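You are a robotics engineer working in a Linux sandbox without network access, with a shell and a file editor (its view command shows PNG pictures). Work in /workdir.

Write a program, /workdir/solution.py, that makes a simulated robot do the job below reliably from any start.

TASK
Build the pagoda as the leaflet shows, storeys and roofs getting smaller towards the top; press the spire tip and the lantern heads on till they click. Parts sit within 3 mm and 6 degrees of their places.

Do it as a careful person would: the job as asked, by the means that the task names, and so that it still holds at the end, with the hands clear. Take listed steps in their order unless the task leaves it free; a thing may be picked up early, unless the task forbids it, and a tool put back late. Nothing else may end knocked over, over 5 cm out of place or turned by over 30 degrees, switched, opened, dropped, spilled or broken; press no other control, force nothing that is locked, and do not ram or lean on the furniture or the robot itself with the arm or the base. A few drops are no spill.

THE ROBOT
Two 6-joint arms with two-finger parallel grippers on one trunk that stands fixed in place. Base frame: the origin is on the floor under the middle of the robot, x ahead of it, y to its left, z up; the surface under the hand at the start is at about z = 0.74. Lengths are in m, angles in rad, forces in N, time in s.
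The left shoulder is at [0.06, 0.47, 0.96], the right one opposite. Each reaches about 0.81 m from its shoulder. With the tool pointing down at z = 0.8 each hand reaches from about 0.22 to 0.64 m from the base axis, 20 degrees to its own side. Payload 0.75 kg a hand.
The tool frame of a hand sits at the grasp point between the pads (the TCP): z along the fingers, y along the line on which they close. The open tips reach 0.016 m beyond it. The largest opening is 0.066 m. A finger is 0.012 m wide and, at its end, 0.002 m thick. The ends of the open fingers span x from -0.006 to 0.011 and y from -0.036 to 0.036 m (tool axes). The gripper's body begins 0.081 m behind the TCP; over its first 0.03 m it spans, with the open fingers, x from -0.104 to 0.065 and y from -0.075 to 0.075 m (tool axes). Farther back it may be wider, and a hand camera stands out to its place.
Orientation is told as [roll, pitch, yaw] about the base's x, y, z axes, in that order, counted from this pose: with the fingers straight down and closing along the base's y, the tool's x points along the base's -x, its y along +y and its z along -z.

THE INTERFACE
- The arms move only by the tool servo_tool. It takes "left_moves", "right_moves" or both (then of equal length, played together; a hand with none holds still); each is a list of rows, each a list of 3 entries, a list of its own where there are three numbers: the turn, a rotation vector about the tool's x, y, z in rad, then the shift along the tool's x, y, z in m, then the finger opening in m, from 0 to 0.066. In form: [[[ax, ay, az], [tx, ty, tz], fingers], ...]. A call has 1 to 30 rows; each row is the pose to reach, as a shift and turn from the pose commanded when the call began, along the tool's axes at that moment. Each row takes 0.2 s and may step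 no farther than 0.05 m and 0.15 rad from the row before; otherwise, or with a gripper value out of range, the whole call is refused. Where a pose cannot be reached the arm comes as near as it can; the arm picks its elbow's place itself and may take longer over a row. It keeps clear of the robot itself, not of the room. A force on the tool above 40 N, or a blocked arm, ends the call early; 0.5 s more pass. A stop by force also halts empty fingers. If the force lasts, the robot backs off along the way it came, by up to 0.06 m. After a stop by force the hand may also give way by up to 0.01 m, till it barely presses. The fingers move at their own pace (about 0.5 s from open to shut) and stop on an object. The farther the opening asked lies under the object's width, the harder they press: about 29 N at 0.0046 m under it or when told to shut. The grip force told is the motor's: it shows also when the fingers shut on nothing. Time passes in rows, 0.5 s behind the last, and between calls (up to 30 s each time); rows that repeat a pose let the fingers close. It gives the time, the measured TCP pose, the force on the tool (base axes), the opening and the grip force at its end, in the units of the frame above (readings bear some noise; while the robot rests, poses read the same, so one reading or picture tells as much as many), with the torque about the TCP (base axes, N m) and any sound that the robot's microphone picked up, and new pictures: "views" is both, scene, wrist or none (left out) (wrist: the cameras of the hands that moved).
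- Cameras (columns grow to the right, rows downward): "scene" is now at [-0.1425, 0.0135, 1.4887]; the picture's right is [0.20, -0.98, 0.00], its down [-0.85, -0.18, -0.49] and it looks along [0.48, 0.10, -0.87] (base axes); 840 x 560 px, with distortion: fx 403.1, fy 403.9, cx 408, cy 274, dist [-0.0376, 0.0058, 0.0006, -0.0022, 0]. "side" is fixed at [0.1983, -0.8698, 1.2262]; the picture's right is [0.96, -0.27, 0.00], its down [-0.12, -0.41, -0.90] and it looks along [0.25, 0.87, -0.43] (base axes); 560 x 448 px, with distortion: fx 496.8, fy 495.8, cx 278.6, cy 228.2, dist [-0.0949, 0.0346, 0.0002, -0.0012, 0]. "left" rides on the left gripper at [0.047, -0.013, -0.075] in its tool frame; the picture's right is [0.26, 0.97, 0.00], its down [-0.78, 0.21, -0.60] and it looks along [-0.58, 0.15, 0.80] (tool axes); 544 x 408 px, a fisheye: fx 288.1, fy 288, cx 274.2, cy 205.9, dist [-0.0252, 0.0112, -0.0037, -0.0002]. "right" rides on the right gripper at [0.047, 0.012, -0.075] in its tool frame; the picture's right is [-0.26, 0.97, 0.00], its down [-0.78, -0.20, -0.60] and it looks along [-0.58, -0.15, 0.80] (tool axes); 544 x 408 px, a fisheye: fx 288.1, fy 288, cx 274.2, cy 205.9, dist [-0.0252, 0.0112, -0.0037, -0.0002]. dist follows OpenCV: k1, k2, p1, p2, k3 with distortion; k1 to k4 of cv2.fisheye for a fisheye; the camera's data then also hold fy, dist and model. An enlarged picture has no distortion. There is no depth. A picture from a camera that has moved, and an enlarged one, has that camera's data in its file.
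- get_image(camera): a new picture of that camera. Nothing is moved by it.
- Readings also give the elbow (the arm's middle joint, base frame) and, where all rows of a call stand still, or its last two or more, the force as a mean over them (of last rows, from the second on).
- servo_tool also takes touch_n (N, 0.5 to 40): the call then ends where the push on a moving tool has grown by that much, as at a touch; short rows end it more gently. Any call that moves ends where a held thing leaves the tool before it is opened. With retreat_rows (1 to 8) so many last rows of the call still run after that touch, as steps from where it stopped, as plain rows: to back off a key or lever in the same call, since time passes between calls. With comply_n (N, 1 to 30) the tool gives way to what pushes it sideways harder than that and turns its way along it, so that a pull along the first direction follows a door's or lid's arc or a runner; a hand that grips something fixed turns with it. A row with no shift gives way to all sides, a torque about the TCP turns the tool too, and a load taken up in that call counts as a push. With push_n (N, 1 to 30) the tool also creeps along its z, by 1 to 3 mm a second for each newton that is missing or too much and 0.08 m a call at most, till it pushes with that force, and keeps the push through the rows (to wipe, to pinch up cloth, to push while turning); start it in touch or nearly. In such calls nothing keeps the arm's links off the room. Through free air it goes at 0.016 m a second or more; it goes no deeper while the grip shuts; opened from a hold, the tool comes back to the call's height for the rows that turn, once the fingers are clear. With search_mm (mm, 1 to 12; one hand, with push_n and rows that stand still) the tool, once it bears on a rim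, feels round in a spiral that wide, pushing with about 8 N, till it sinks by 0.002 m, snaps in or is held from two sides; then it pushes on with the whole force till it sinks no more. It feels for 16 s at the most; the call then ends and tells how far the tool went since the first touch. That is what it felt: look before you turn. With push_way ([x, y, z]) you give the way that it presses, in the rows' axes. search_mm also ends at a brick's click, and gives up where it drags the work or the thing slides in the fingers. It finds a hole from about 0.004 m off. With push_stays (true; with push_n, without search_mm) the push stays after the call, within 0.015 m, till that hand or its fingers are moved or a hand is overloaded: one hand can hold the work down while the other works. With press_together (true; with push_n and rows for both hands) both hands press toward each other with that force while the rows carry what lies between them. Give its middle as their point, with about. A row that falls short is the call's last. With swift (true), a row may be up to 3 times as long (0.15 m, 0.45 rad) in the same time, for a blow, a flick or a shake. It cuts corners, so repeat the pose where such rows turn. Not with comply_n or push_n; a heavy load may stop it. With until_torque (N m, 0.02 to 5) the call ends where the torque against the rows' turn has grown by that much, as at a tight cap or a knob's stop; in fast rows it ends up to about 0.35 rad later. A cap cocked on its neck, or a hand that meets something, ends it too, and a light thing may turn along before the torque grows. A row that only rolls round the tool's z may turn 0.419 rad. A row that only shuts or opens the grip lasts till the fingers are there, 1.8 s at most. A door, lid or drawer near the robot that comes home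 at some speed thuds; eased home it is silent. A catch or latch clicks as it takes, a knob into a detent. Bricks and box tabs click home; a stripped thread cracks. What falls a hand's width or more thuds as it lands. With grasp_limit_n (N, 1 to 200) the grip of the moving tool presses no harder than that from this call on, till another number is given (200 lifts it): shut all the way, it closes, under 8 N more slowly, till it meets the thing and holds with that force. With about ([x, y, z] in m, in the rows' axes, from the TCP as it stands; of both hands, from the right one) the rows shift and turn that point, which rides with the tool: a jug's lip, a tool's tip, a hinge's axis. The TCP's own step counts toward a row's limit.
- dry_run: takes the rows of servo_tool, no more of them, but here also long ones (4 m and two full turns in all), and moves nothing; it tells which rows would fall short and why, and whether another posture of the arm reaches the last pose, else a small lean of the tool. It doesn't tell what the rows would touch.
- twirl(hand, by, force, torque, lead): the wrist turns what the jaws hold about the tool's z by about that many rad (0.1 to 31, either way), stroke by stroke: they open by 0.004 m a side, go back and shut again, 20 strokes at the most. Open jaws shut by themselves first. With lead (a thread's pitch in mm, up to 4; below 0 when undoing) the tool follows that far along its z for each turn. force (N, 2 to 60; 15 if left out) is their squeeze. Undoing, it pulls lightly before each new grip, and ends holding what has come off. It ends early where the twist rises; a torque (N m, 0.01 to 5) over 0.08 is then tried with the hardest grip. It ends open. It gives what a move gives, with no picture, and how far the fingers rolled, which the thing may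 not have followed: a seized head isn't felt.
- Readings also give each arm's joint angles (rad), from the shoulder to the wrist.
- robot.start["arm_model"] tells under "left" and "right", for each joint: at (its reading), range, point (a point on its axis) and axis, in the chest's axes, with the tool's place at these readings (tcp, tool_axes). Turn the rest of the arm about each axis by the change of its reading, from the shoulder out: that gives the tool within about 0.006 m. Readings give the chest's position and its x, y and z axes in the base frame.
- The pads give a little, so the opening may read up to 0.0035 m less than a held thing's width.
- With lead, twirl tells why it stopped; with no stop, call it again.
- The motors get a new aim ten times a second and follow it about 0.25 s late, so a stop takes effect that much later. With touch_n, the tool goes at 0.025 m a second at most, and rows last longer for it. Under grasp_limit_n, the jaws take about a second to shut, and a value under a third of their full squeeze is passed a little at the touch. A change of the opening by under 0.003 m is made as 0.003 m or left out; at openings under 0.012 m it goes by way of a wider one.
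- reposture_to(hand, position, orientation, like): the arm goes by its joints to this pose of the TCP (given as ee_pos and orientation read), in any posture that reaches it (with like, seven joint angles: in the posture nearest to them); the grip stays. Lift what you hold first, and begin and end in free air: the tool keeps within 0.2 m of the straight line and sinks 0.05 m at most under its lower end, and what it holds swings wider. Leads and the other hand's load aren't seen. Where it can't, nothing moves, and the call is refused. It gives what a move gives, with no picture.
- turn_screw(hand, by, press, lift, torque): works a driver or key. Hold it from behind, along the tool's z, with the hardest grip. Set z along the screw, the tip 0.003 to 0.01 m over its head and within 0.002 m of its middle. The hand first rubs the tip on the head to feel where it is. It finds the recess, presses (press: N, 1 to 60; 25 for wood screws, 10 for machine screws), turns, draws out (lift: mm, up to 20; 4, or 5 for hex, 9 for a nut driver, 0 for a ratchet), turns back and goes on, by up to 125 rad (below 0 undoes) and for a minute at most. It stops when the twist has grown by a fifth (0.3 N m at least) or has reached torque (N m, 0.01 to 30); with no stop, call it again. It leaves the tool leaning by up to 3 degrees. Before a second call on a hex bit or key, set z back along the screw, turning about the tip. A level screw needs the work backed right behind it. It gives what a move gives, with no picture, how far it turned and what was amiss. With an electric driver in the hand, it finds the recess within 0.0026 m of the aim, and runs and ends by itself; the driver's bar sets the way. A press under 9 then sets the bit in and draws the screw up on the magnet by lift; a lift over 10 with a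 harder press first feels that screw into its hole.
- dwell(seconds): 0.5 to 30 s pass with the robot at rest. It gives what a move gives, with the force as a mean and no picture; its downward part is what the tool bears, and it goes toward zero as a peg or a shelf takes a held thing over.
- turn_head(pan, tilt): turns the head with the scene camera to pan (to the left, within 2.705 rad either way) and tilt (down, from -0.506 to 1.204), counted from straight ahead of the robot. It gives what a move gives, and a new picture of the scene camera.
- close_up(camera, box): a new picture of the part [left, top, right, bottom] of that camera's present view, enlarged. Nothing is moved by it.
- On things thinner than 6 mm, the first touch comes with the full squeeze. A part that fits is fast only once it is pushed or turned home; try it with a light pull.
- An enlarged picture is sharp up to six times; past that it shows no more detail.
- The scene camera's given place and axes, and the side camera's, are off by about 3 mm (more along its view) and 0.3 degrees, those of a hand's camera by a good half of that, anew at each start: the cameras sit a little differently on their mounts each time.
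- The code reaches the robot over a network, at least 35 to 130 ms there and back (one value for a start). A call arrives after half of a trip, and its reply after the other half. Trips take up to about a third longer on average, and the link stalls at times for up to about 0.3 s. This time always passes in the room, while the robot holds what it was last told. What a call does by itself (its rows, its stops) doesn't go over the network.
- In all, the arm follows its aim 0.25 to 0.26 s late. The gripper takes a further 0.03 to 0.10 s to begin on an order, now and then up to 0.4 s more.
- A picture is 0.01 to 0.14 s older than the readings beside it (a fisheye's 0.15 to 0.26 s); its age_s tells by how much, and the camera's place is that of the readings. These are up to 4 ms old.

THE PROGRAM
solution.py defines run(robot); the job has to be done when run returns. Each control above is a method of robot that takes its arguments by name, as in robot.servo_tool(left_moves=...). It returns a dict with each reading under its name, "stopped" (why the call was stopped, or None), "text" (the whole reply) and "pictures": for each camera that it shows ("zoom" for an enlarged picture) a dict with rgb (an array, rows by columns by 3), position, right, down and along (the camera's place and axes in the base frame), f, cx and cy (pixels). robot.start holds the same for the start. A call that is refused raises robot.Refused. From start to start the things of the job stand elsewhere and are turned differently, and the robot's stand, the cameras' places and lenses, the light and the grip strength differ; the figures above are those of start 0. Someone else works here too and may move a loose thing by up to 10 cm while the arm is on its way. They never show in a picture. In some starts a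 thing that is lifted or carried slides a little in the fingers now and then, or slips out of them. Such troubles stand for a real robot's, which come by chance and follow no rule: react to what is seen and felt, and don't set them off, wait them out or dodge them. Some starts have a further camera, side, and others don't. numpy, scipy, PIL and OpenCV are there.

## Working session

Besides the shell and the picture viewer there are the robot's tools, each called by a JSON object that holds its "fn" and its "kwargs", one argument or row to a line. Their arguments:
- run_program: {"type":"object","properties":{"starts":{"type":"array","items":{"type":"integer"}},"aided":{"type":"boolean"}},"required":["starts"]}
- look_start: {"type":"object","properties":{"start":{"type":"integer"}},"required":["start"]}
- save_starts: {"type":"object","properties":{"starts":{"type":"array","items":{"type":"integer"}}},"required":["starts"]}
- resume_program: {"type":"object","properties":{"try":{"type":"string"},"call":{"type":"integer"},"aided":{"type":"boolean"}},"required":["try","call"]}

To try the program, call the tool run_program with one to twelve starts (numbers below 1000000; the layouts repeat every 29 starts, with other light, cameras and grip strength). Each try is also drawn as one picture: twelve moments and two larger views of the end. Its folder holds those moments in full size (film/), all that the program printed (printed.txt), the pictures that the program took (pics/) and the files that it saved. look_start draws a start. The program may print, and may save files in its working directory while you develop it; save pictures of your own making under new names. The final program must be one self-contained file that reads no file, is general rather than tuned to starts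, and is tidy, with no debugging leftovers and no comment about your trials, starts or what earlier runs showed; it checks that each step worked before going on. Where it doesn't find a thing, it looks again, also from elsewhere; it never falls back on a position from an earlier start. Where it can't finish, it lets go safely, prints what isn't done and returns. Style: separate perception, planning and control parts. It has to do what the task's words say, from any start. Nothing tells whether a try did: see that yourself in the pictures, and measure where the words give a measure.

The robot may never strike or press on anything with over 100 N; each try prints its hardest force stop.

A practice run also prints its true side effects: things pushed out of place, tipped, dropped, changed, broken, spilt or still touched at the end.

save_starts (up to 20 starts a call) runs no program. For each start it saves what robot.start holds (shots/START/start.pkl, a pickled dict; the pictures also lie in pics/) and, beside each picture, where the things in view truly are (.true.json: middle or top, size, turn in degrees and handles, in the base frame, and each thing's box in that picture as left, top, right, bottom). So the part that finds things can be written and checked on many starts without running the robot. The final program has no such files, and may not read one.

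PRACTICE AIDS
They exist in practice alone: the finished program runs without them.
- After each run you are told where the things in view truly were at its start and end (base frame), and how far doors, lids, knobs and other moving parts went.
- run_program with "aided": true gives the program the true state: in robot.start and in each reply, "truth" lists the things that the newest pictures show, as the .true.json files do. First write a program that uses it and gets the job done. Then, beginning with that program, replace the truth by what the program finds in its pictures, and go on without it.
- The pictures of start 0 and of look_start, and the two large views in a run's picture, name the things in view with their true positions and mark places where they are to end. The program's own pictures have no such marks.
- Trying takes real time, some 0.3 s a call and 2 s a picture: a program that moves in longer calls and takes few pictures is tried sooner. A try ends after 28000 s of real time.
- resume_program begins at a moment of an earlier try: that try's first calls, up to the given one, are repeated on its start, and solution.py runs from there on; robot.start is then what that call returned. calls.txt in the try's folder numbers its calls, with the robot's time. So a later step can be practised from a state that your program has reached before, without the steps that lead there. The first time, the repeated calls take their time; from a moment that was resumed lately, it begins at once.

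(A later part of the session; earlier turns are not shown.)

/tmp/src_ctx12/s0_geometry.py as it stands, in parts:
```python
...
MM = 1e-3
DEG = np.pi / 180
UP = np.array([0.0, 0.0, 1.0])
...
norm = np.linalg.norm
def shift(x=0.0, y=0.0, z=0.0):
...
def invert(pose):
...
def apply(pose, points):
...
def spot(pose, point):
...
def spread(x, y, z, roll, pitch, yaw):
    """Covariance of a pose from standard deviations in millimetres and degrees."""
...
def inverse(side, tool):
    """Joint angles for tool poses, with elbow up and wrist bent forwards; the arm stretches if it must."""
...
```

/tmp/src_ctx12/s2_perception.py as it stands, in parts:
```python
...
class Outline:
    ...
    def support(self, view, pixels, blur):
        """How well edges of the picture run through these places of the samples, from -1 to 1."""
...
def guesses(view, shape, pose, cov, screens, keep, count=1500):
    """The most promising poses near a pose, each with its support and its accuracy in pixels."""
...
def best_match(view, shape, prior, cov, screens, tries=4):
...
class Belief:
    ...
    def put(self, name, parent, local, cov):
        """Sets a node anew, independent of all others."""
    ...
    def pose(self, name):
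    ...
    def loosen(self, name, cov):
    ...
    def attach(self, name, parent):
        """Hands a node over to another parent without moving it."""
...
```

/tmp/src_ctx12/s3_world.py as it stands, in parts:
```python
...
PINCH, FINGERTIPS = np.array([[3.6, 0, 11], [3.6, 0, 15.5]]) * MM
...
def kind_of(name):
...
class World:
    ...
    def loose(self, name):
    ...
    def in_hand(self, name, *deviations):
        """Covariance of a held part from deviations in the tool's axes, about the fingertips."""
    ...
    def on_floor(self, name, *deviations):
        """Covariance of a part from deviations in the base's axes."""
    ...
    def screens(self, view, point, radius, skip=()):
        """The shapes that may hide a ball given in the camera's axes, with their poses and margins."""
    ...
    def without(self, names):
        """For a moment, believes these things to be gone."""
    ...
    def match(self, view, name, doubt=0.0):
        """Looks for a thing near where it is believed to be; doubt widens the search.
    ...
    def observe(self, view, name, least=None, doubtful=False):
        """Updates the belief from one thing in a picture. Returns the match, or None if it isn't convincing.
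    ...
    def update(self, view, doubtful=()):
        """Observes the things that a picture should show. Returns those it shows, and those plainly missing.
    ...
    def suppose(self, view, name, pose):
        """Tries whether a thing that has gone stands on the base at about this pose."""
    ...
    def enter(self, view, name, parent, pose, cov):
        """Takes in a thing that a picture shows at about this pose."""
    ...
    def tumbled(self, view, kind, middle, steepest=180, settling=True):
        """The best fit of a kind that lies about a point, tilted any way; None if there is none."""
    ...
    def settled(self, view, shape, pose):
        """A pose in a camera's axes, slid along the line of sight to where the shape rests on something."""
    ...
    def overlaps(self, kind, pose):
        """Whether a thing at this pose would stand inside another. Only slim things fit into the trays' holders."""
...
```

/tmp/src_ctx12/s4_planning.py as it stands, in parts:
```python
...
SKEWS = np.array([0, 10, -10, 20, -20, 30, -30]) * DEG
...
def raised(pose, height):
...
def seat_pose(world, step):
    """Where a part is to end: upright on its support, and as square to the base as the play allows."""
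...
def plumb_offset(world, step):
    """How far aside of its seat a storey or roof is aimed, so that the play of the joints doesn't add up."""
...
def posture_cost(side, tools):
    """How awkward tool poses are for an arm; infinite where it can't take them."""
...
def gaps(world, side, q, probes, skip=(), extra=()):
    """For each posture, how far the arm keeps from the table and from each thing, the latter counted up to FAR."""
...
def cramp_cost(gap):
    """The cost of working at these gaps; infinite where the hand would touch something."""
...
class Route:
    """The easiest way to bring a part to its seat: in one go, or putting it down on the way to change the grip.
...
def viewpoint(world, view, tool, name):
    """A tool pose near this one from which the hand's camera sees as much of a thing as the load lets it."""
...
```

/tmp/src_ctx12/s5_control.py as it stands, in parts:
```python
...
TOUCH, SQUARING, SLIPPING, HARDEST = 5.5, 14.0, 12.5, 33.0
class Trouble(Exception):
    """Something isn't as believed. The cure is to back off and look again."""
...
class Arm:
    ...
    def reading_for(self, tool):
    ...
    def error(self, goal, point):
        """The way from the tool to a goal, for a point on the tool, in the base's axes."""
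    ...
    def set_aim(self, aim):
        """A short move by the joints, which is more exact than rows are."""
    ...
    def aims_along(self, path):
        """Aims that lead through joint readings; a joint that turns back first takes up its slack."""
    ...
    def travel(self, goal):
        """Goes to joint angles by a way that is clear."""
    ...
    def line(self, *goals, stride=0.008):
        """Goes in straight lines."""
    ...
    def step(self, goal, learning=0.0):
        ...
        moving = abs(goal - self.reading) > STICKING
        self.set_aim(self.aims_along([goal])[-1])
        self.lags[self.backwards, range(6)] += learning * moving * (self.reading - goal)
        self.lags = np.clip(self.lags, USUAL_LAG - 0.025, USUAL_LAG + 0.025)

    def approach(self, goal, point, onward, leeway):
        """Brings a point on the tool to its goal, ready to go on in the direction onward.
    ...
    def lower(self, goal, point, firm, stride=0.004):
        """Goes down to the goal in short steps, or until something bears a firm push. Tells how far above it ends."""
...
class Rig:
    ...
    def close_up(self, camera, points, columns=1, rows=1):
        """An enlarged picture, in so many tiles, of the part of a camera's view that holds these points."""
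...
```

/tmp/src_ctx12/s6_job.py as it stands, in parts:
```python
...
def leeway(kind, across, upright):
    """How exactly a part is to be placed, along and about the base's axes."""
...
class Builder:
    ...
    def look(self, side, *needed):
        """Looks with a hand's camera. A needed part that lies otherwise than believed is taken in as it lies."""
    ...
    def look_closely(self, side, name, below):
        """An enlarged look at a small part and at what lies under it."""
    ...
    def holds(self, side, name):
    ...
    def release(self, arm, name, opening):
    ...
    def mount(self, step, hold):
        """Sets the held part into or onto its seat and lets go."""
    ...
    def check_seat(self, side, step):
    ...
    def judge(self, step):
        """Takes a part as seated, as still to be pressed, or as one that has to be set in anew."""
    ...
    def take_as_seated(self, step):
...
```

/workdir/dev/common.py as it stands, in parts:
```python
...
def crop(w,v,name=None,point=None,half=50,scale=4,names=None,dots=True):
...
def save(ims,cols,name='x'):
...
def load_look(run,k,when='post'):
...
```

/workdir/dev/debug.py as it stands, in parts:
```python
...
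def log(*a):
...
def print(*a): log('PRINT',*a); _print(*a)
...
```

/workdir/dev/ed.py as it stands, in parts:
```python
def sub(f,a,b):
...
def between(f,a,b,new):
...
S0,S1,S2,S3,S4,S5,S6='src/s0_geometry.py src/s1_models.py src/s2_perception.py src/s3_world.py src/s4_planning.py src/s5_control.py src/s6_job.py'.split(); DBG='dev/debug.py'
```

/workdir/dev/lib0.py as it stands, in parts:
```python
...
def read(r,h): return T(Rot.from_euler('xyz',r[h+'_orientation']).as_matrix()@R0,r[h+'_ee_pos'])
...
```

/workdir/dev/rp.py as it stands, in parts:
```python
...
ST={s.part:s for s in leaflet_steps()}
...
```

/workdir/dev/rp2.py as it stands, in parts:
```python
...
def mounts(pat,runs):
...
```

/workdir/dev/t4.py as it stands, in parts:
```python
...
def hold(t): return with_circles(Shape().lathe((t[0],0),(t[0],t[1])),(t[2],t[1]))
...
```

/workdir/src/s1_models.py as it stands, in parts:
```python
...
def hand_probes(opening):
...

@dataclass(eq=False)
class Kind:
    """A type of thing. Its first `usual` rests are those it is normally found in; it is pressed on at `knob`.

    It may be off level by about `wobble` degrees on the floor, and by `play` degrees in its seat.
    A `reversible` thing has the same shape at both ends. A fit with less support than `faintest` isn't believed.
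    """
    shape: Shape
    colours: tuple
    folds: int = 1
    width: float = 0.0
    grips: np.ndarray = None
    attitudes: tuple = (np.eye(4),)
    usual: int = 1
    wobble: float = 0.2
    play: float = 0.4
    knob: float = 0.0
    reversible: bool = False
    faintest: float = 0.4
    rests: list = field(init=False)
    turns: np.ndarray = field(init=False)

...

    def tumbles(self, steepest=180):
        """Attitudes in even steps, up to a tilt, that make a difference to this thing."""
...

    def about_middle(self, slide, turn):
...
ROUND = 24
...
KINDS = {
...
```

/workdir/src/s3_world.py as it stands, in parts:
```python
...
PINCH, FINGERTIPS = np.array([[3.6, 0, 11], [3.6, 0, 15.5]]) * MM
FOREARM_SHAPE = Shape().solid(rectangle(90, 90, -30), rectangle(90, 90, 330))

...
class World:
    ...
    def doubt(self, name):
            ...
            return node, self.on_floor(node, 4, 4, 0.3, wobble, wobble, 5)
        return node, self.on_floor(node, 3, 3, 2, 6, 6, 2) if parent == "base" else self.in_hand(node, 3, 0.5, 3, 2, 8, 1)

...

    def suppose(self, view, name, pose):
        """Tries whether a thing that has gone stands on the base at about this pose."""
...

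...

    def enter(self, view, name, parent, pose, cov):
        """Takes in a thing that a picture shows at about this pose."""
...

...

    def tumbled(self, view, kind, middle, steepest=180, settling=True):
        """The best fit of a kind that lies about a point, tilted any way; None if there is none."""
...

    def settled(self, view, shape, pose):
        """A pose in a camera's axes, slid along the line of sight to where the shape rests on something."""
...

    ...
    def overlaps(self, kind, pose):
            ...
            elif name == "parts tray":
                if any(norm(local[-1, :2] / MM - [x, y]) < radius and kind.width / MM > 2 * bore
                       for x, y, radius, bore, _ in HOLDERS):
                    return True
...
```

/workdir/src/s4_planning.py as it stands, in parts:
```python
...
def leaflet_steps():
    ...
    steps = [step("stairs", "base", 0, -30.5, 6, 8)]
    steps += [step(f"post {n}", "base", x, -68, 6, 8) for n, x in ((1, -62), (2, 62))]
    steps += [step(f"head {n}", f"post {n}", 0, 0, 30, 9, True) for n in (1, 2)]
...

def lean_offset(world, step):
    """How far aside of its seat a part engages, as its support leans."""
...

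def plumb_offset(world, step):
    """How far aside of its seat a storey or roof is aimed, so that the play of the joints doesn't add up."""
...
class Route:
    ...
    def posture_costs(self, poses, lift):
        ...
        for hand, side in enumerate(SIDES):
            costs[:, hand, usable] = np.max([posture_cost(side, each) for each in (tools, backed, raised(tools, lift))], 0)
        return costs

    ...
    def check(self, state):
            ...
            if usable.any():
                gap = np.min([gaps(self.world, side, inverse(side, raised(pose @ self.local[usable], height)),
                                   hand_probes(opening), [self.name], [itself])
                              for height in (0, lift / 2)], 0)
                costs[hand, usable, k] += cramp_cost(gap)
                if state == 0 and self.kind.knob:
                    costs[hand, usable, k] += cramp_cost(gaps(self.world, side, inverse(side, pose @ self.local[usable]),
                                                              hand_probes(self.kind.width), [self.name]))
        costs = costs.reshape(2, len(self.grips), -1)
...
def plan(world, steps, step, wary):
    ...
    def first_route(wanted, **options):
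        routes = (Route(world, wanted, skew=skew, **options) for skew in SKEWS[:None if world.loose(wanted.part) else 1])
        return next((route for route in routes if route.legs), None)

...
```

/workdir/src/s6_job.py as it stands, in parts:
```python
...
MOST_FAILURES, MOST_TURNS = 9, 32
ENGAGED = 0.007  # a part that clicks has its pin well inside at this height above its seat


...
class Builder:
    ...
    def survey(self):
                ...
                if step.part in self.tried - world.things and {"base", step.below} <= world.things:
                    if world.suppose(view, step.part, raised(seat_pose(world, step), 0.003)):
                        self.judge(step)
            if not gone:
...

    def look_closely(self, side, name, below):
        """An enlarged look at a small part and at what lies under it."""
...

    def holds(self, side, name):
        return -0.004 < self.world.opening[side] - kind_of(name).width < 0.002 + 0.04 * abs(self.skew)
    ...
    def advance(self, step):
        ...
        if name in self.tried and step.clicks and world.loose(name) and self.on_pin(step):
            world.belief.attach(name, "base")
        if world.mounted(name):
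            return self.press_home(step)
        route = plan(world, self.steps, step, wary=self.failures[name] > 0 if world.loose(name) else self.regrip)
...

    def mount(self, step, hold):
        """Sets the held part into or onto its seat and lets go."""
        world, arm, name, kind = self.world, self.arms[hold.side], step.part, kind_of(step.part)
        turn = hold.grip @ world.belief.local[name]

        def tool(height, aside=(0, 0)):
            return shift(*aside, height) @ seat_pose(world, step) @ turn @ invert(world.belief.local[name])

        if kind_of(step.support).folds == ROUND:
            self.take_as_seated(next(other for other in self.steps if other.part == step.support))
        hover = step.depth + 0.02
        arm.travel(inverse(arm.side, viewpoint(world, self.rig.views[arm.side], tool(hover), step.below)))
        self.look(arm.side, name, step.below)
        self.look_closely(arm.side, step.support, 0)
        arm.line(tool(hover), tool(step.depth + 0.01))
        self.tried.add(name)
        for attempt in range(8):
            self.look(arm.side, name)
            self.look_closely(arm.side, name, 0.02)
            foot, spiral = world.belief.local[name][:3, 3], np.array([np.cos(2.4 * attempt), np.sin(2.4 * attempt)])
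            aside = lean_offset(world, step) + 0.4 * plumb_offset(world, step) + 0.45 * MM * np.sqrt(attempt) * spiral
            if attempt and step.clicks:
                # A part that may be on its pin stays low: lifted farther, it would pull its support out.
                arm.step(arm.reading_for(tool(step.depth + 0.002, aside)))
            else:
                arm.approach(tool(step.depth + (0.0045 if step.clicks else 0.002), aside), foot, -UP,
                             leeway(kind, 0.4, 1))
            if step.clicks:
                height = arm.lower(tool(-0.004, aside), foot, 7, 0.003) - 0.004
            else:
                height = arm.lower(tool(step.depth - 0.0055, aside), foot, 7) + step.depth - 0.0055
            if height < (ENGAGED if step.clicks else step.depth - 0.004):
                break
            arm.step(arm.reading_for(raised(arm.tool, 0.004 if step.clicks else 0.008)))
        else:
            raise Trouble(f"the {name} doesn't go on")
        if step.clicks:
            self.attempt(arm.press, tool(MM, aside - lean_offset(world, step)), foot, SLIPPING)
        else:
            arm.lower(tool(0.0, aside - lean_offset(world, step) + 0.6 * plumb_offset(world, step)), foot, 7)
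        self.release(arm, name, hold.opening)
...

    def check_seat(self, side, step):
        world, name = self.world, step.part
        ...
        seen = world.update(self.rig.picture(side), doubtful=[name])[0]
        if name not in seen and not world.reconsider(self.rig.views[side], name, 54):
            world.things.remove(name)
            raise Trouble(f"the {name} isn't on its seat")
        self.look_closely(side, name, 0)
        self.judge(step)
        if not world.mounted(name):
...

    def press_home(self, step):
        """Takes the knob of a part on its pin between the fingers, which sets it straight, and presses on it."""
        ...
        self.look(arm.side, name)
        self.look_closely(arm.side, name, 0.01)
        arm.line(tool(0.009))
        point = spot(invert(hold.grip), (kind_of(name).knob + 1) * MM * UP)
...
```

```bash
cd /workdir/dev; python rp2.py "head ." | grep -v press | cut -c1-190 | sed 's/tilt \[.*//; s/truth.*//' | awk '/seat/{printf "%s\n",$0;next} /lower/{n=split($0,a,"] *"); printf " | L ..%s", substr($0,length($0)-40); next} {printf "\n%s",$0}' | grep . | sed 's/aim err along.across//; s/xy \[[^]]*\]//; s/   */ /g'
```

```text
030_start0 head 1 lean 30 [ 0.2 -0.3 0.6] below 0.00 | L ..12.5]4 [0.2 0.8 -11.4]6 [0.1 0.7 -10.5]8 seat head 1 [-0.8 0.1 0.2] tilt 1.7 trut
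030_start0 head 2 lean 15 [ 0.1 0.1 -0.3] below 0.78 | L ...0]5 [-1.5 1.6 -13.2]6 [-1.6 1.3 -12.3]9 | L ..0.2]6 [0.7 -0.1 -8.9]9 [0.4 -0.2 -8.0]12 seat head 2 [0.0 -0.0 0.4] tilt 1.4 trut
030_start10 head 1 lean 15 [-0.5 -0.3 0.4] below 0.00 | L ..5 [-1.2 0.8 -10.0]10 [-0.6 -0.1 -10.0]10 seat head 1 [0.4 -0.2 4.2] tilt 0.8 trut
030_start10 head 2 lean 30 [0.1 0.4 0.4] below 0.00 | L ..6]5 [0.1 -1.2 -11.2]7 [-0.0 -1.2 -10.7]9 seat head 2 [-0.6 -0.2 3.9] tilt 0.6 tru
030_start11 head 1 lean 15 [-0.1 0.1 -0.1] below 0.68 | L ..10.9]5 [-0.7 1.5 -10.5]6 [0.1 0.7 -9.8]8 seat head 1 [0.1 0.3 4.9] tilt 1.7 
030_start11 head 2 lean 0 [ 0. 0.1 -0.3] below 0.60 | L ...8]5 [-0.4 0.6 -11.5]7 [-0.9 0.5 -10.9]9 seat head 2 [0.2 -0.6 3.8] tilt 0.5 trut
030_start13 head 1 lean 0 [-0. 0.2 -0.4] below 0.50 | L ...9]6 [0.3 1.4 -10.7]10 [0.9 0.2 -10.6]11 seat head 1 [0.4 -2.3 3.6] tilt 5.2 trut
030_start13 head 2 lean 1 [-2.4 0.7 2.5] below 0.38 | L ..4.0]3 [1.1 1.4 -10.9]4 [-0.1 0.5 -10.6]7 seat head 2 [-5.2 -5.3 0.4] tilt 5.7 tru
030_start4 head 1 lean 1 [-0.1 0. 0. ] below 0.68 | L ...9]5 [0.1 -0.5 -12.9]6 [-0.8 0.6 -12.5]9 | L ..13.4]1 [0.5 -0.9 -9.8]6 [0.5 -0.9 -9.7]8 seat head 1 [-1.2 -0.5 2.8] tilt 6.6 tru
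030_start4 head 2 lean 15 [-0.1 0.1 -0.1] below 0.77 | L ..0.4]6 [0.2 -1.0 -9.0]8 [-0.5 -0.2 -8.0]8 seat head 2 [0.1 0.1 0.5] tilt 0.2 
030_start6 head 1 lean 0 [-0.1 0. 0.1] below 0.46 | L ..1.3]6 [-0.2 0.5 -10.3]8 [0.0 0.3 -10.0]8 seat head 1 [0.1 0.5 -0.5] tilt 1.7 trut
030_start6 head 2 lean 15 [-0.5 0.3 0.4] below 0.00 | L ..9]8 [1.0 0.8 -4.5]9 [0.8 0.8 -3.2]11 tilt seat head 2 [0.4 0.1 -0.3] tilt 0.8 trut
030_start7 head 1 lean 0 [-0.1 0.1 -0.1] below 0.60 | L ...8]5 [0.0 -0.0 -10.7]7 [-0.5 0.4 -10.5]9 seat head 1 [-1.4 0.9 2.7] tilt 1.3 trut
030_start7 head 2 lean 30 [0.2 0.4 0.3] below 0.00 | L ..]4 [-1.2 -1.1 -12.6]5 [-0.3 -0.4 -12.3]7 | L ...7]9 [0.2 1.2 -3.2]10 [-0.2 0.8 -2.8]13 t seat head 2 [-0.9 -0.8 -0.1] tilt 1.6 tr
030_start9 head 1 lean 30 [ 0.1 -0.3 0.3] below 0.00 | L ...8]3 [-1.5 2.4 -13.3]6 [-2.0 1.2 -13.1]8 | L ..10.0]7 [-0.8 1.8 -8.8]8 [0.1 0.7 -7.6]11 seat head 1 [-0.1 0.1 0.0] tilt 1.2 trut
030_start9 head 2 lean 1 [-0.1 0.1 -0.2] below 0.62 | L ..-7.6]5 [0.1 -0.1 -7.6]7 [-0.4 0.1 -7.4]9 seat head 2 [0.9 -0.6 -0.7] tilt 1.6 tru
031_start0 head 1 lean 30 [-0.1 -0.3 0.2] below 0.00 | L ..1]5 [-1.4 1.8 -14.0]7 [-0.7 1.5 -13.8]10 | L ...8]5 [-0.7 0.8 -13.7]6 [-0.1 0.5 -13.4]9 | L ...4]6 [0.4 3.3 -13.2]6 [-0.9 2.8 -13.1]11 | L ..6]5 [-1.1 1.9 -13.6]6 [-1.2 1.5 -13.3]10 | L ..2.9]4 [-0.9 2.1 -13.1]6 [1.0 2.5 -12.5]9 | L ..10.2]4 [-0.3 1.2 -9.6]5 [-0.5 1.3 -9.1]7 seat head 1 [-0.6 0.6 4.9] tilt 11.3 tru
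031_start0 head 2 lean 15 [ 0. 0. -0.2] below 0.77 | L ..0.4]6 [-0.4 0.3 -8.8]8 [-0.5 0.4 -8.7]10 seat head 2 [-0.3 0.1 -0.2] tilt 0.3 tru
031_start1 head 1 lean 30 [ 0.1 -0.2 0.5] below 0.00 | L ..2.9]5 [0.2 1.9 -12.8]7 [-0.1 2.0 -12.8]8 | L ...4]4 [-0.6 0.9 -10.7]6 [-2.2 0.4 -10.1]8 seat head 1 [-0.2 0.8 4.8] tilt 1.1 trut
031_start1 head 2 lean 0 [-0.1 0.2 -0.2] below 0.65 | L ..10.8]5 [-0.5 0.5 -9.8]7 [-0.9 0.8 -9.6]7 seat head 2 [-0.9 -0.2 3.1] tilt 3.1 tru
031_start12 head 1 lean 0 [-0.9 -0. 0.3] below 0.57 | L ..9.0]4 [-0.5 -0.4 -7.6]7 [-1.4 0.2 -7.1]8 seat head 1 [0.0 0.4 1.3] tilt 1.5 
031_start12 head 2 lean 30 [ 0.1 -0.3 0.4] below 0.00 | L ..5]3 [-1.4 -0.1 -11.0]6 [-0.2 0.2 -10.7]9 seat head 2 [-0.5 -0.1 4.5] tilt 1.3 tru
031_start13 head 1 lean 0 [-0. 0. -0.2] below 0.48 | L ...6]5 [-1.1 0.7 -12.4]6 [-0.7 1.0 -11.6]8 | L ...6]2 [-0.6 1.0 -11.3]6 [-0.5 0.8 -10.9]8 seat head 1 [1.4 0.6 4.2] tilt 11.2 trut
031_start13 head 2 lean 0 [-0.1 -0.1 0. ] below 0.63 | L ..10.9]6 [-0.1 -0.4 -9.1]8 [0.5 0.6 -8.5]9 seat head 2 [0.6 1.0 -0.6] tilt 1.8 trut
031_start15 head 1 lean 30 [ 0.2 -0.3 0.4] below 0.00 | L ..12.6]2 [-0.5 1.4 -10.4]4 [0.6 0.3 -9.7]7 seat head 1 [0.1 -0.9 0.1] tilt 1.7 trut
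031_start15 head 2 lean 0 [-0.1 0.1 -0.3] below 0.52 | L ..2.2]5 [-0.2 0.9 -11.6]6 [0.0 1.2 -11.3]7 | L ...0]2 [-0.3 0.6 -11.3]5 [-0.2 0.2 -10.9]8 seat head 2 [0.9 -0.1 -0.1] tilt 3.2 tru
031_start3 head 1 lean 0 [ 0. -0. -0.5] below 0.39 | L ...1]5 [0.7 -0.4 -11.6]6 [-0.1 0.8 -11.2]7 | L ...9]5 [0.6 -0.4 -11.4]5 [0.5 -0.1 -10.9]8 seat head 1 [-0.2 -1.3 0.4] tilt 5.4 tru
031_start4 head 1 lean 15 [-0. 0.1 -0.2] below 0.74 | L ..8.0]9 [0.3 0.9 -4.7]9 [-0.3 -0.3 -4.0]11 seat head 1 [-0.4 0.2 0.9] tilt 1.0 trut
031_start4 head 2 lean 15 [-2.6 1.3 -0.4] below 0.00 | L ...8]6 [-1.2 1.1 -10.4]8 [-0.3 0.5 -9.9]12 seat head 2 [-0.0 -0.8 3.8] tilt 7.4 tru
031_start8 head 1 lean 30 [ 0.1 -0.3 0.4] below 0.00 | L ...6]6 [-0.6 0.2 -10.6]6 [-0.6 0.2 -10.3]9 seat head 1 [-0.2 -0.7 4.6] tilt 2.1 tru
031_start8 head 2 lean 15 [-0.5 -0.3 0.3] below 0.00 | L ..ower [0.5 -1.0 -13.2]4 [-0.3 0.3 -12.7]9 | L ..ower [-0.0 1.2 -12.7]3 [-1.9 0.2 -12.1]8 | L ..lower [0.6 1.7 -12.4]1 [-1.7 0.1 -12.1]9 | L ..wer [0.1 -0.6 -12.4]5 [-0.7 -1.2 -12.0]9 | L ..-8.7]6 [-0.3 0.2 -8.1]7 [0.1 -0.1 -7.2]8 seat head 2 [-0.8 -0.3 1.6] tilt 0.9 tru
034_start46 head 1 lean 16 [-0.5 -0.3 0.3] below 0.00 | L ...3]3 [-0.5 0.1 -10.8]7 [-0.9 0.2 -10.4]8 seat head 1 [-0.5 0.4 4.4] tilt 0.9 trut
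034_start46 head 2 lean 30 [ 0.1 -0.4 0.5] below 0.00 | L ..]6 [0.1 -0.5 -10.4]7 [-0.2 -0.3 -10.1]10 seat head 2 [-0.6 0.3 4.6] tilt 1.2 trut
034_start47 head 1 lean 0 [-1.2 -0.2 0.6] below 0.51 | L ..1.7]4 [-0.6 1.1 -10.3]5 [-0.7 1.4 -9.9]7 seat head 1 [1.2 0.1 -0.3] tilt 1.8 trut
034_start47 head 2 lean 15 [-0.5 0.1 0.2] below 0.11 | L ...0]5 [0.1 -0.6 -11.5]6 [0.1 -0.2 -10.7]8 
034_start48 head 1 lean 15 [-0.6 -0.3 0.6] below 0.00 | L ..]4 [-0.4 -0.5 -10.5]6 [-1.0 -0.0 -10.1]7 seat head 1 [0.3 0.3 -0.3] tilt 0.8 trut
034_start48 head 2 lean 15 [-0.5 0.3 0.3] below 0.00 | L ..]4 [-0.8 -0.2 -11.7]6 [-0.8 -0.2 -11.1]7 | L ..]3 [-0.3 -2.8 -10.7]8 [0.8 -0.4 -10.3]10 seat head 2 [0.2 -0.4 4.5] tilt 0.7 trut
```

```bash
cd /workdir/dev; cat > rp3.py <<'EOF'
from rp2 import *
ALL=sorted(os.path.basename(os.path.dirname(p)) for p in glob.glob('/workdir/runs/03[14]*/log.txt'))
for run,name,lean,ks,rest in mounts(sys.argv[1],ALL):
    out=[]
    for l in rest:
        pts=re.findall(r'\[(-?[\d.]+) (-?[\d.]+) (-?[\d.]+)\](-?\d+)(\*?)',l)
        if ' lower' in l: out=['L']+[f'{-float(z)-4:.1f}/{f}' for x,y,z,f,c in pts if -float(z)-4<9.5]
        if ' press' in l: out+=['P']+[f'{float(z)+1:.1f}/{f}{c}' for x,y,z,f,c in pts][:12]
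        if ' seat ' in l: out+=['=>',l.split('[')[2].split('truth')[0]]
    print(run[1:].replace('start',''),name[-1],lean,*out)
EOF
python rp3.py "head ."
```

```text
31_0 1 30 L 7.1/5 6.5/4 6.2/4 5.6/5 5.1/7 P 5.2/6 5.1/6 4.5/6 4.2/9 3.9/11 3.2/14 3.1/15 2.9/15 3.2/10 3.4/6 => -0.6 0.6 4.9] tilt 11.3 
31_0 2 15 L 8.7/2 8.2/4 7.7/5 6.9/5 6.8/6 6.4/6 4.8/8 4.7/10 P -0.7/10* -0.8/10* -0.9/11* -0.8/10* -0.9/11* -1.0/14* -1.4/15* -2.8/16* -2.7/9* -2.4/6* => -0.3 0.1 -0.2] tilt 0.3 
31_1 1 30 L 8.2/3 7.4/4 6.7/6 6.1/8 P 6.1/7 6.0/7 5.9/10 4.8/13 4.7/13 4.3/13 4.3/9 4.3/6 => -0.2 0.8 4.8] tilt 1.1 
31_1 2 0 L 7.7/3 6.8/5 5.8/7 5.6/7 P 5.4/8 4.5/11 3.8/14 3.7/13 3.7/14 3.4/9 3.8/4 => -0.9 -0.2 3.1] tilt 3.1 
31_12 1 0 L 7.1/2 5.0/4 3.6/7 3.1/8 P 2.9/7 2.4/10 1.5/11 0.1/12 -0.7/8 -0.8/5 => 0.0 0.4 1.3] tilt 1.5 
31_12 2 30 L 8.5/3 7.0/6 6.7/9 P 6.3/10 5.9/13 5.9/13 5.9/12 5.0/16 5.0/10 5.0/6 => -0.5 -0.1 4.5] tilt 1.3 
31_13 1 0 L 7.6/2 7.3/6 6.9/8 P 6.6/10 6.2/12 4.0/13 3.8/15 2.8/15 3.1/9 3.2/6 => 1.4 0.6 4.2] tilt 11.2 
31_13 2 0 L 8.1/3 7.3/5 6.9/6 5.1/8 4.5/9 P 2.7/10 -0.3/11* -0.4/13* -1.3/12* -1.6/14* -1.6/15* -1.6/15* -1.8/10* -1.8/9* -1.6/3* => 0.6 1.0 -0.6] tilt 1.8 
31_15 1 30 L 8.6/2 6.4/4 5.7/7 P 4.4/9 4.2/10 3.9/10 3.5/11 1.5/8 1.4/8 1.4/9 1.4/8 -0.5/12* -0.6/13* -0.7/18* -0.7/18* => 0.1 -0.9 0.1] tilt 1.7 
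31_15 2 0 L 7.3/5 6.9/8 P 6.5/10 5.6/11 4.9/12 1.6/9* 0.9/9* 0.4/11* 0.2/13* 0.1/16* 0.1/16* 0.2/16* 0.2/13* 0.3/9* => 0.9 -0.1 -0.1] tilt 3.2 
31_3 1 0 L 7.9/5 7.4/5 6.9/8 P 6.7/9 5.7/10 5.4/12 4.8/14 3.9/14 3.8/12 -1.1/11* -1.2/12* -1.2/14* -1.2/10* -1.2/8* => -0.2 -1.3 0.4] tilt 5.4 
31_4 1 15 L 8.3/3 7.5/4 7.4/5 7.0/4 6.2/6 4.0/9 0.7/9 0.0/11 P 0.0/15* 0.0/14* 0.0/14* 0.2/8* 0.2/6* => -0.4 0.2 0.9] tilt 1.0 
31_4 2 15 L 9.2/5 8.8/4 8.2/5 7.8/6 6.4/8 5.9/12 P 5.5/12 2.3/15 0.9/14 1.1/10 1.3/7 => -0.0 -0.8 3.8] tilt 7.4 
31_8 1 30 L 7.6/6 6.6/6 6.3/9 P 6.0/9 5.7/12 4.7/13 4.7/13 4.4/12 4.3/15 4.3/10 4.7/6 => -0.2 -0.7 4.6] tilt 2.1 
31_8 2 15 L 6.7/3 4.7/6 4.1/7 3.2/8 P 1.4/9 0.7/9 -0.1/7 => -0.8 -0.3 1.6] tilt 0.9 
34_46 1 16 L 8.3/3 6.8/7 6.4/8 P 6.1/10 5.2/11 4.7/15 4.7/14 4.7/15 4.7/11 4.8/4 => -0.5 0.4 4.4] tilt 0.9 
34_46 2 30 L 8.2/3 6.9/6 6.4/7 6.1/10 P 5.5/12 4.5/15 4.4/14 4.4/14 4.4/8 => -0.6 0.3 4.6] tilt 1.2 
34_47 1 0 L 7.7/4 6.3/5 5.9/7 P 5.5/6 4.8/8 4.1/9 2.7/9 -0.1/8* -0.3/11* -0.5/12* -1.1/10* -1.3/13* -1.4/16* -1.4/16* -1.4/16* => 1.2 0.1 -0.3] tilt 1.8 
34_47 2 15 L 9.2/2 8.0/5 7.5/6 6.7/8 P 6.5/11 6.3/13 6.3/13 6.3/14 6.3/8
34_48 1 15 L 7.5/4 6.5/6 6.1/7 P 4.5/10 3.8/12 0.0/10* -0.2/13* -0.4/18* -0.5/18* -0.5/17* -0.5/13* -0.4/7* => 0.3 0.3 -0.3] tilt 0.8 
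34_48 2 15 L 8.7/3 8.5/4 8.4/3 6.7/8 6.3/10 P 6.3/10 5.4/12 5.0/16 4.8/16 4.7/16 4.4/10 4.5/6 => 0.2 -0.4 4.5] tilt 0.7 
```

```bash
cd /workdir/dev; cat > pv.py <<'EOF'
from rp import *
ims=[]
for run,k in (('034_start48',185),('034_start48',186),('034_start48',187),('031_start15',171),('031_start15',172),('031_start15',173),('031_start15',174)):
    w,v,d=load_look(run,k); K=KINDS['tip']; step=ST['tip']; w.things.add('tip')
    now=w.match(v,'tip')[0]
    with w.without(['tip']):
        t=time.time(); m=w.tumbled(v,K,spot(w.pose('tip'),K.shape.centre),54,False); t1=time.time()-t
        # pivot
        t=time.time(); shape=K.shape
        place=invert(w.pose(v.camera))@shift(*spot(w.pose('spire'),np.array([0,0,.062])))
        scr=w.screens(v,place[:3,3],2*shape.radius); cov=spread(1,1,1.5,5,5,.1)
        tries=[g for a in K.tumbles(54) for g in guesses(v,shape,place@a@shift(z=-.003),cov,scr,1,600)]
        ms=[best_match(v,shape,p,K.about_middle(.8,5),scr,2) for _,p,_ in sorted(tries,key=lambda e:-e[0])[:16]]
        m2=max(filter(None,ms),key=lambda e:e.support*min(1,.4+e.visible)); t2=time.time()-t
    out=[]
    for x in (now,m,m2):
        if x is None: out.append('-'); continue
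        P=w.pose(v.camera)@x.pose; S=seat_pose(w,step)
        out.append('%.2f/%d %s ax%s'%(x.support,x.count,((P-S)[:3,3]*1e3).round(1),np.degrees(np.arcsin(P[:2,2])).round()))
    print(run,k,*out,'%.1f %.1f'%(t1,t2),sep=' | ')
    w.belief.put('tip',None,w.pose(v.camera)@m2.pose,spread(1,1,1,1,1,1))
    ims.append(crop(w,v,'tip',half=200 if v.focal[0]>1000 and v.camera!='scene' else 50,scale=1 if v.focal[0]>1000 and v.camera!='scene' else 4))
save(ims,4)
EOF
python pv.py
```

```text
034_start48 | 185 | 0.49/74 [ 2.1 -0.5 -6.2] ax[ -6. -13.] | 0.50/81 [-3.5 -0.7 -2.2] ax[ 17. -36.] | 0.51/95 [ 1.  -3.2  5.2] ax[-15.   2.] | 0.6 0.6
034_start48 | 186 | 0.41/77 [ 1.8 -2.3 -3.5] ax[ -7. -14.] | 0.40/89 [-3.5 -0.7 -1.1] ax[ 21. -36.] | 0.68/65 [0.  1.5 7.1] ax[ -9. -33.] | 0.6 0.7
034_start48 | 187 | 0.07/81 [ 1.  -1.9 -3.4] ax[ -7. -14.] | 0.62/94 [2.7 2.  4.8] ax[ -8. -35.] | 0.63/93 [2.3 1.9 5. ] ax[ -8. -34.] | 0.4 0.6
031_start15 | 171 | 0.40/71 [-1.2  3.1  4. ] ax[ 3. 11.] | 0.49/91 [0.7 8.  6.7] ax[ -5. -13.] | 0.50/86 [-1.7  3.3  3.6] ax[ 7. -2.] | 0.6 0.7
031_start15 | 172 | 0.40/71 [-1.5  2.9  3.4] ax[ 4. 12.] | 0.72/85 [-0.4 -0.6  4.9] ax[-2. 29.] | 0.72/85 [-0.4 -0.5  5.3] ax[-2. 29.] | 0.7 0.7
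031_start15 | 173 | 0.43/85 [-3.6  1.6  5.6] ax[-1.  2.] | 0.53/86 [-0.5  0.4  6.6] ax[-3. 28.] | 0.52/85 [-0.8  0.3  7.2] ax[-3. 29.] | 0.7 0.7
031_start15 | 174 | 0.39/85 [-8.6 -0.6  8.4] ax[-3. -0.] | 0.47/86 [-10.4  -0.7   7.4] ax[-0. -0.] | 0.65/90 [-0.1  0.4  6. ] ax[-2. 29.] | 0.7 0.7
```

View /workdir/pics/x.png

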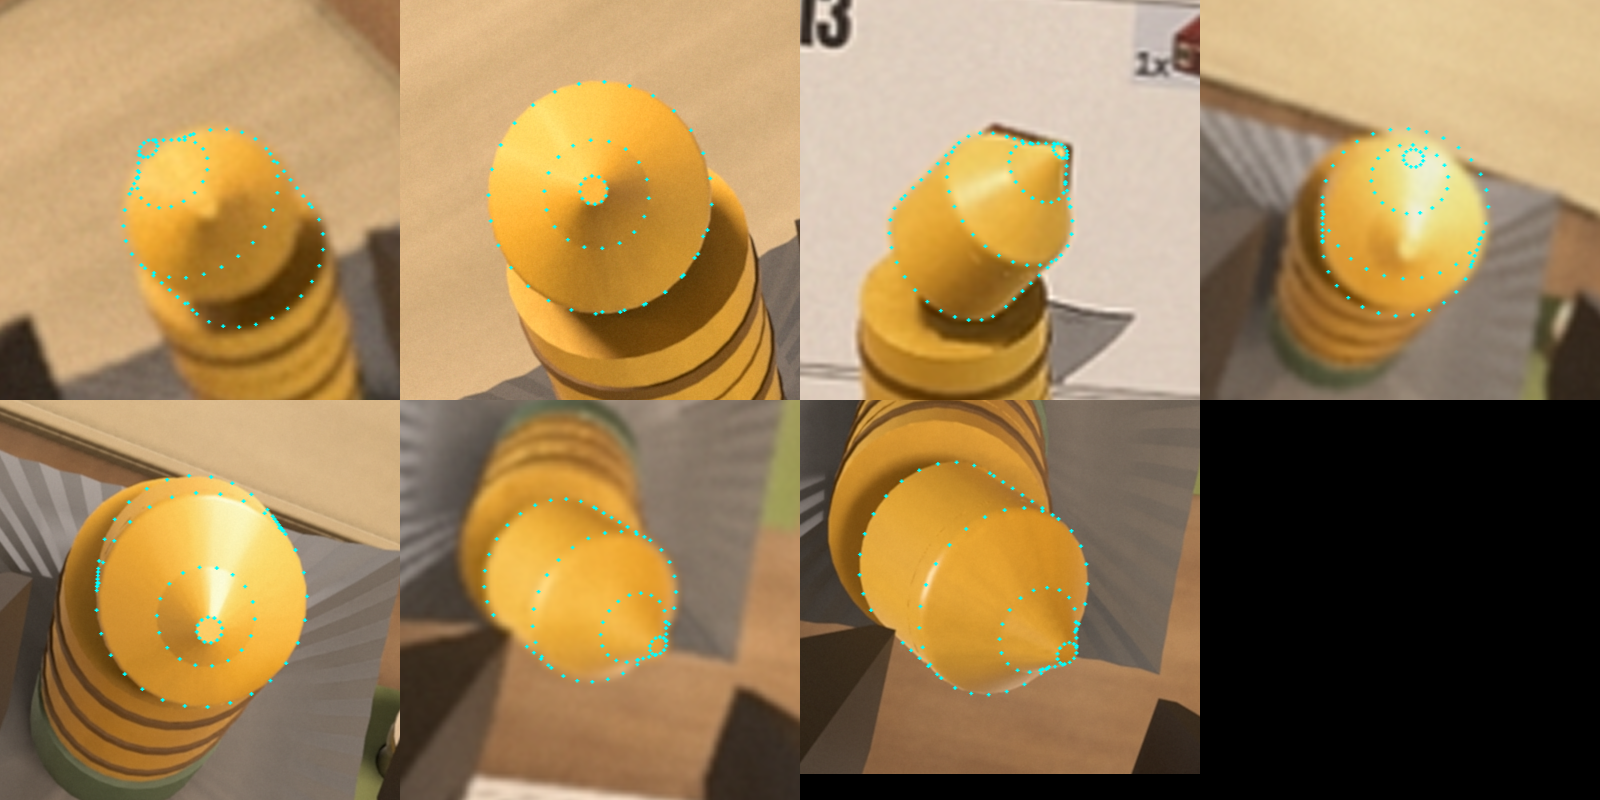

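```bash
cd /workdir; cat > /tmp/e1.py <<'EOF'
exec(open('/workdir/dev/ed.py').read())
between(S3,'    def suppose(self','    def enter(self','''    def suppose(self, view, name, pose, pin):
        """Tries whether a thing that has gone stands on the base at about this pose, or leans on its pin."""
        self.belief.put(name, "base", invert(self.pose("base")) @ pose, spread(2, 2, 3, 5, 5, 3))
        if self.observe(view, name, 0.6):
            self.things.add(name)
        if pin is not None:
            self.reconsider(view, name, pin)
        return name in self.things

    def reconsider(self, view, name, pin=None):
        """Tries whether a thing lies quite differently, about its middle or on a pin; tells if that fits better."""
        kind, parent, now = kind_of(name), self.belief.parent[name], self.match(view, name)[0]
        with self.without([name]):
            if pin is None:
                match = self.tumbled(view, kind, spot(self.pose(name), kind.shape.centre), loose=parent is None)
            else:
                match = self.tumbled(view, kind, pin, PIN_INSIDE * UP, loose=False)
            if match is None or match.visible < 0.5 or match.support < 0.55:
                return False
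            if parent is None and self.overlaps(kind, self.pose(view.camera) @ match.pose):
                return False
        if now and name in self.things and (match.support < now.support + 0.1 or match.evidence < 1.15 * now.evidence):
            return False
        self.enter(view, name, parent, self.pose(view.camera) @ match.pose, kind.about_middle(3, 4))
        return True

''')
between(S3,'    def tumbled(self','    def settled(self','''    def tumbled(self, view, kind, point, pivot=None, loose=True):
        """The best fit of a kind that has its pivot, or else its middle, near a point; None if there is none.

        A loose thing may be tilted any way and rests on something; any other only leans.
        """
        shape, size = kind.shape, kind.shape.radius / MM
        pivot, slide = (shape.centre, 0.16 * size) if pivot is None else (pivot, 1.3)
        place = invert(self.pose(view.camera)) @ shift(*point)
        screens = self.screens(view, place[:3, 3], 1.5 * shape.radius + norm(pivot - shape.centre))
        tries = [guess for attitude in kind.tumbles(180 if loose else 54) for guess in guesses(
            view, shape, place @ attitude @ shift(*-pivot), kind.about_middle(slide, 5), screens, 1,
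            300 if loose else 800)]
        matches = [best_match(view, shape, pose, kind.about_middle(slide / 2, 6), screens, 2)
                   for _, pose, _ in sorted(tries, key=lambda entry: -entry[0])[:16]]
        match = max(filter(None, matches), key=lambda each: each.support * min(1.0, 0.4 + each.visible), default=None)
        if match and loose:
            return best_match(view, shape, self.settled(view, shape, match.pose), kind.about_middle(1, 2), screens, 2)
        return match

''')
sub(S3,'''FOREARM_SHAPE =''','''PIN_INSIDE = 3.5 * MM  # how far a pin reaches into a part that holds on it but hasn't clicked
FOREARM_SHAPE =''')
sub(S3,'''                if any(norm(local[-1, :2] / MM - [x, y]) < radius and kind.width / MM > 2 * bore
                       for x, y, radius, bore, _ in HOLDERS):''','''                if any(norm(local[-1, :2] / MM - [x, y]) < radius + 0.3 * kind.width / MM and kind.width / MM > 2 * bore
                       for x, y, radius, bore, _ in HOLDERS):''')
sub(S3,'''        return node, self.on_floor(node, 3, 3, 2, 6, 6, 2) if parent == "base" else self.in_hand(node, 3, 0.5, 3, 2, 8, 1)''',
'''        if parent == "base":
            return node, self.on_floor(node, 3, 3, 2, 6, 6, 2)
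        return node, self.in_hand(node, 3, 0.5, 3, 2, 8, 1)''')
sub(S1,'def tumbles(self, steepest=180):','def tumbles(self, steepest):')
between(S4,'@dataclass\nclass Step','    steps += [step(f"post','''@dataclass
class Step:
    """A step of the leaflet. The part engages `depth` above its seat on the support, and ends over `below`.

    Above that it comes in from the base's front, by `slant` for each unit of height.
    """
    part: str
    support: str
    seat: np.ndarray
    depth: float
    clicks: bool
    below: str
    slant: float


def leaflet_steps():
    def step(part, support, x, y, z, depth, clicks=False, below=None, slant=0.0):
        return Step(part, support, np.array([x, y, z]) * MM, depth * MM, clicks, below or support, slant)

    steps = [step("stairs", "base", 0, -30.5, 6, 8, slant=0.6)]
''')
between(S4,'def lean_offset','def plumb_offset','''def mouth(world, step):
    """The point where a part first engages with its support."""
    return spot(world.pose(step.support), step.seat + step.depth * UP)


def lean_offset(world, step):
    """How far aside of its seat a part engages, as its support leans."""
    return (mouth(world, step) - seat_pose(world, step)[:3, 3])[:2]


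''')
sub(S4,'''            costs[:, hand, usable] = np.max([posture_cost(side, each) for each in (tools, backed, raised(tools, lift))], 0)''',
'''            costs[:, hand, usable] = np.max([posture_cost(side, each)
                                             for each in (tools, backed, raised(tools, lift))], 0)''')
sub(S4,'''                gap = np.min([gaps(self.world, side, inverse(side, raised(pose @ self.local[usable], height)),
                                   hand_probes(opening), [self.name], [itself])
                              for height in (0, lift / 2)], 0)
                costs[hand, usable, k] += cramp_cost(gap)
                if state == 0 and self.kind.knob:
                    costs[hand, usable, k] += cramp_cost(gaps(self.world, side, inverse(side, pose @ self.local[usable]),
                                                              hand_probes(self.kind.width), [self.name]))''',
'''                tools = pose @ self.local[usable]
                gap = np.min([gaps(self.world, side, inverse(side, raised(tools, height)), hand_probes(opening),
                                   [self.name], [itself]) for height in (0, lift / 2)], 0)
                costs[hand, usable, k] += cramp_cost(gap)
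                if state == 0 and self.kind.knob:
                    gap = gaps(self.world, side, inverse(side, tools), hand_probes(self.kind.width), [self.name])
                    costs[hand, usable, k] += cramp_cost(gap)''')
sub(S4,'''        routes = (Route(world, wanted, skew=skew, **options) for skew in SKEWS[:None if world.loose(wanted.part) else 1])
''','''        skews = SKEWS if world.loose(wanted.part) else SKEWS[:1]
        routes = (Route(world, wanted, skew=skew, **options) for skew in skews)
''')
sub(S5,'''        self.set_aim(self.aims_along([goal])[-1])
''','''        self.set_aim(self.aims_along([goal])[-1])
        if learning and self.force > 2 * TOUCH:
            raise Trouble(f"the {self.side} hand has met something")
''')
sub(S6,'''                    if world.suppose(view, step.part, raised(seat_pose(world, step), 0.003)):
''','''                    pin = mouth(world, step) if step.clicks else None
                    if world.suppose(view, step.part, raised(seat_pose(world, step), 0.003), pin):
''')
between(S6,'    def look_closely(self','    def holds(self','''    def look_closely(self, side, name, below, pin=None):
        """An enlarged look at a small part and at what lies under it. On a pin, the part may lean far over."""
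        world, kind = self.world, kind_of(name)
        if kind.shape.radius < 0.035:
            points = np.vstack([apply(raised(world.pose(name), -drop), kind.shape.corners) for drop in (0, below)])
            view = self.rig.close_up(side, points)
            world.update(view, doubtful={name} - world.seated)
            if kind.knob and pin is not None:
                world.reconsider(view, name, pin)

''')
between(S6,'    def mount(self','    def check_seat(self','''    def mount(self, step, hold):
        """Sets the held part into or onto its seat and lets go."""
        world, arm, name, kind = self.world, self.arms[hold.side], step.part, kind_of(step.part)
        turn, outward = hold.grip @ world.belief.local[name], -step.slant * world.pose("base")[:3, 1]

        def tool(height, aside=(0, 0)):
            way = np.r_[aside, height] + outward * max(0, height - step.depth - 0.002)
            return shift(*way) @ seat_pose(world, step) @ turn @ invert(world.belief.local[name])

        self.loosen_pin(step)
        hover = step.depth + 0.02
        arm.travel(inverse(arm.side, viewpoint(world, self.rig.views[arm.side], tool(hover), step)))
        self.look(arm.side, name, step.below)
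        self.look_closely(arm.side, step.support, 0)
        arm.line(tool(hover), tool(step.depth + 0.01))
        self.tried.add(name)
        for attempt in range(8):
            self.look(arm.side, name)
            self.look_closely(arm.side, name, 0.02)
            if norm(arm.error(tool(0), PINCH)[3:]) > 20 * DEG:
                break
            foot, spiral = world.belief.local[name][:3, 3], np.array([np.cos(2.4 * attempt), np.sin(2.4 * attempt)])
            lean, plumb = lean_offset(world, step), plumb_offset(world, step)
            aside = lean + 0.4 * plumb + 0.45 * MM * np.sqrt(attempt) * spiral
            if attempt and step.clicks:
                # A part that may be on its pin stays low: lifted farther, it would pull its support out.
                arm.step(arm.reading_for(tool(step.depth + 0.002, aside)))
            else:
                arm.approach(tool(step.depth + (0.0045 if step.clicks else 0.002), aside), foot,
                             -(UP + outward) / norm(UP + outward), leeway(kind, 0.4, 1))
            deepest = -0.004 if step.clicks else step.depth - 0.0055
            if deepest + arm.lower(tool(deepest, aside), foot, 7) < step.depth - (0.002 if step.clicks else 0.004):
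                if not step.clicks:
                    arm.lower(tool(0.0, aside - lean + 0.6 * plumb), foot, 7)
                if not step.clicks or self.push_on(arm, step, tool(MM, aside - lean), 1 - 0.07 * attempt):
                    self.release(arm, name, hold.opening)
                    return self.check_seat(arm.side, step)
            arm.step(arm.reading_for(raised(arm.tool, 0.004 if step.clicks else 0.008)))
        arm.line(raised(arm.tool, 0.02))
        raise Trouble(f"the {name} doesn't go on")

    def push_on(self, arm, step, goal, share):
        """Pushes a held part onto its pin as hard as the grip allows. Tells whether it will stay there by itself."""
        world, name = self.world, step.part
        self.attempt(arm.press, goal, world.belief.local[name][:3, 3], SLIPPING)
        if name in self.rig.clicked:
            return True
        world.belief.loosen(name, world.in_hand(name, 1, 0.2, 1, 1, 3, 1))
        self.look_closely(arm.side, name, 0.01, mouth(world, step))
        return spot(invert(world.pose(name)), mouth(world, step))[2] > 0.85 * share * PIN_INSIDE

''')
sub(S6,'''not world.reconsider(self.rig.views[side], name, 54):''','''not world.reconsider(self.rig.views[side], name):''')
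sub(S6,'''        self.look_closely(side, name, 0)
        self.judge(step)''','''        self.look_closely(side, name, 0, mouth(world, step))
        self.judge(step)''')
sub(S6,'''        self.look_closely(arm.side, name, 0.01)
        arm.line(tool(0.009))''','''        self.look_closely(arm.side, name, 0.01, mouth(world, step))
        arm.line(tool(0.009))''')
sub(S6,'''    def press_home(self''','''    def loosen_pin(self, step):
        """A post or the spire may have come to lean any way within its play, and all that sits on it goes along."""
        for other in self.steps if kind_of(step.support).folds == ROUND else ():
            if other.part in self.world.seated and step.support in (other.part, other.support):
                self.take_as_seated(other)

    def press_home(self''')
sub(S6,'''ENGAGED = 0.007  # a part that clicks has its pin well inside at this height above its seat
''','')
sub(S6,'''        world.belief.attach(name, "base")
        if name in self.rig.clicked:''','''        world.belief.attach(name, "base")
        self.loosen_pin(step)
        if name in self.rig.clicked:''')
EOF
python /tmp/e1.py; cat dev/ed.py; grep -n "stride" src/s5_control.py
```

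```text
def sub(f,a,b):
    f='/workdir/'+f; s=open(f).read(); assert s.count(a)==1,(f,a,s.count(a)); open(f,'w').write(s.replace(a,b))
def between(f,a,b,new):
    f='/workdir/'+f; s=open(f).read(); assert s.count(a)==1,(f,a,s.count(a)); i=s.index(a); j=s.index(b,i+1) if b else len(s); open(f,'w').write(s[:i]+new+s[j:])
S0,S1,S2,S3,S4,S5,S6='src/s0_geometry.py src/s1_models.py src/s2_perception.py src/s3_world.py src/s4_planning.py src/s5_control.py src/s6_job.py'.split(); DBG='dev/debug.py'
110:    def line(self, *goals, stride=0.008):
116:            count = int(max(norm(way[:3]) / stride, norm(way[3:]) / 0.05)) + 1
157:    def lower(self, goal, point, firm, stride=0.004):
164:                self.step(self.reading_for(raised(goal, max(height - stride, 0) - stuck * MM)))
```

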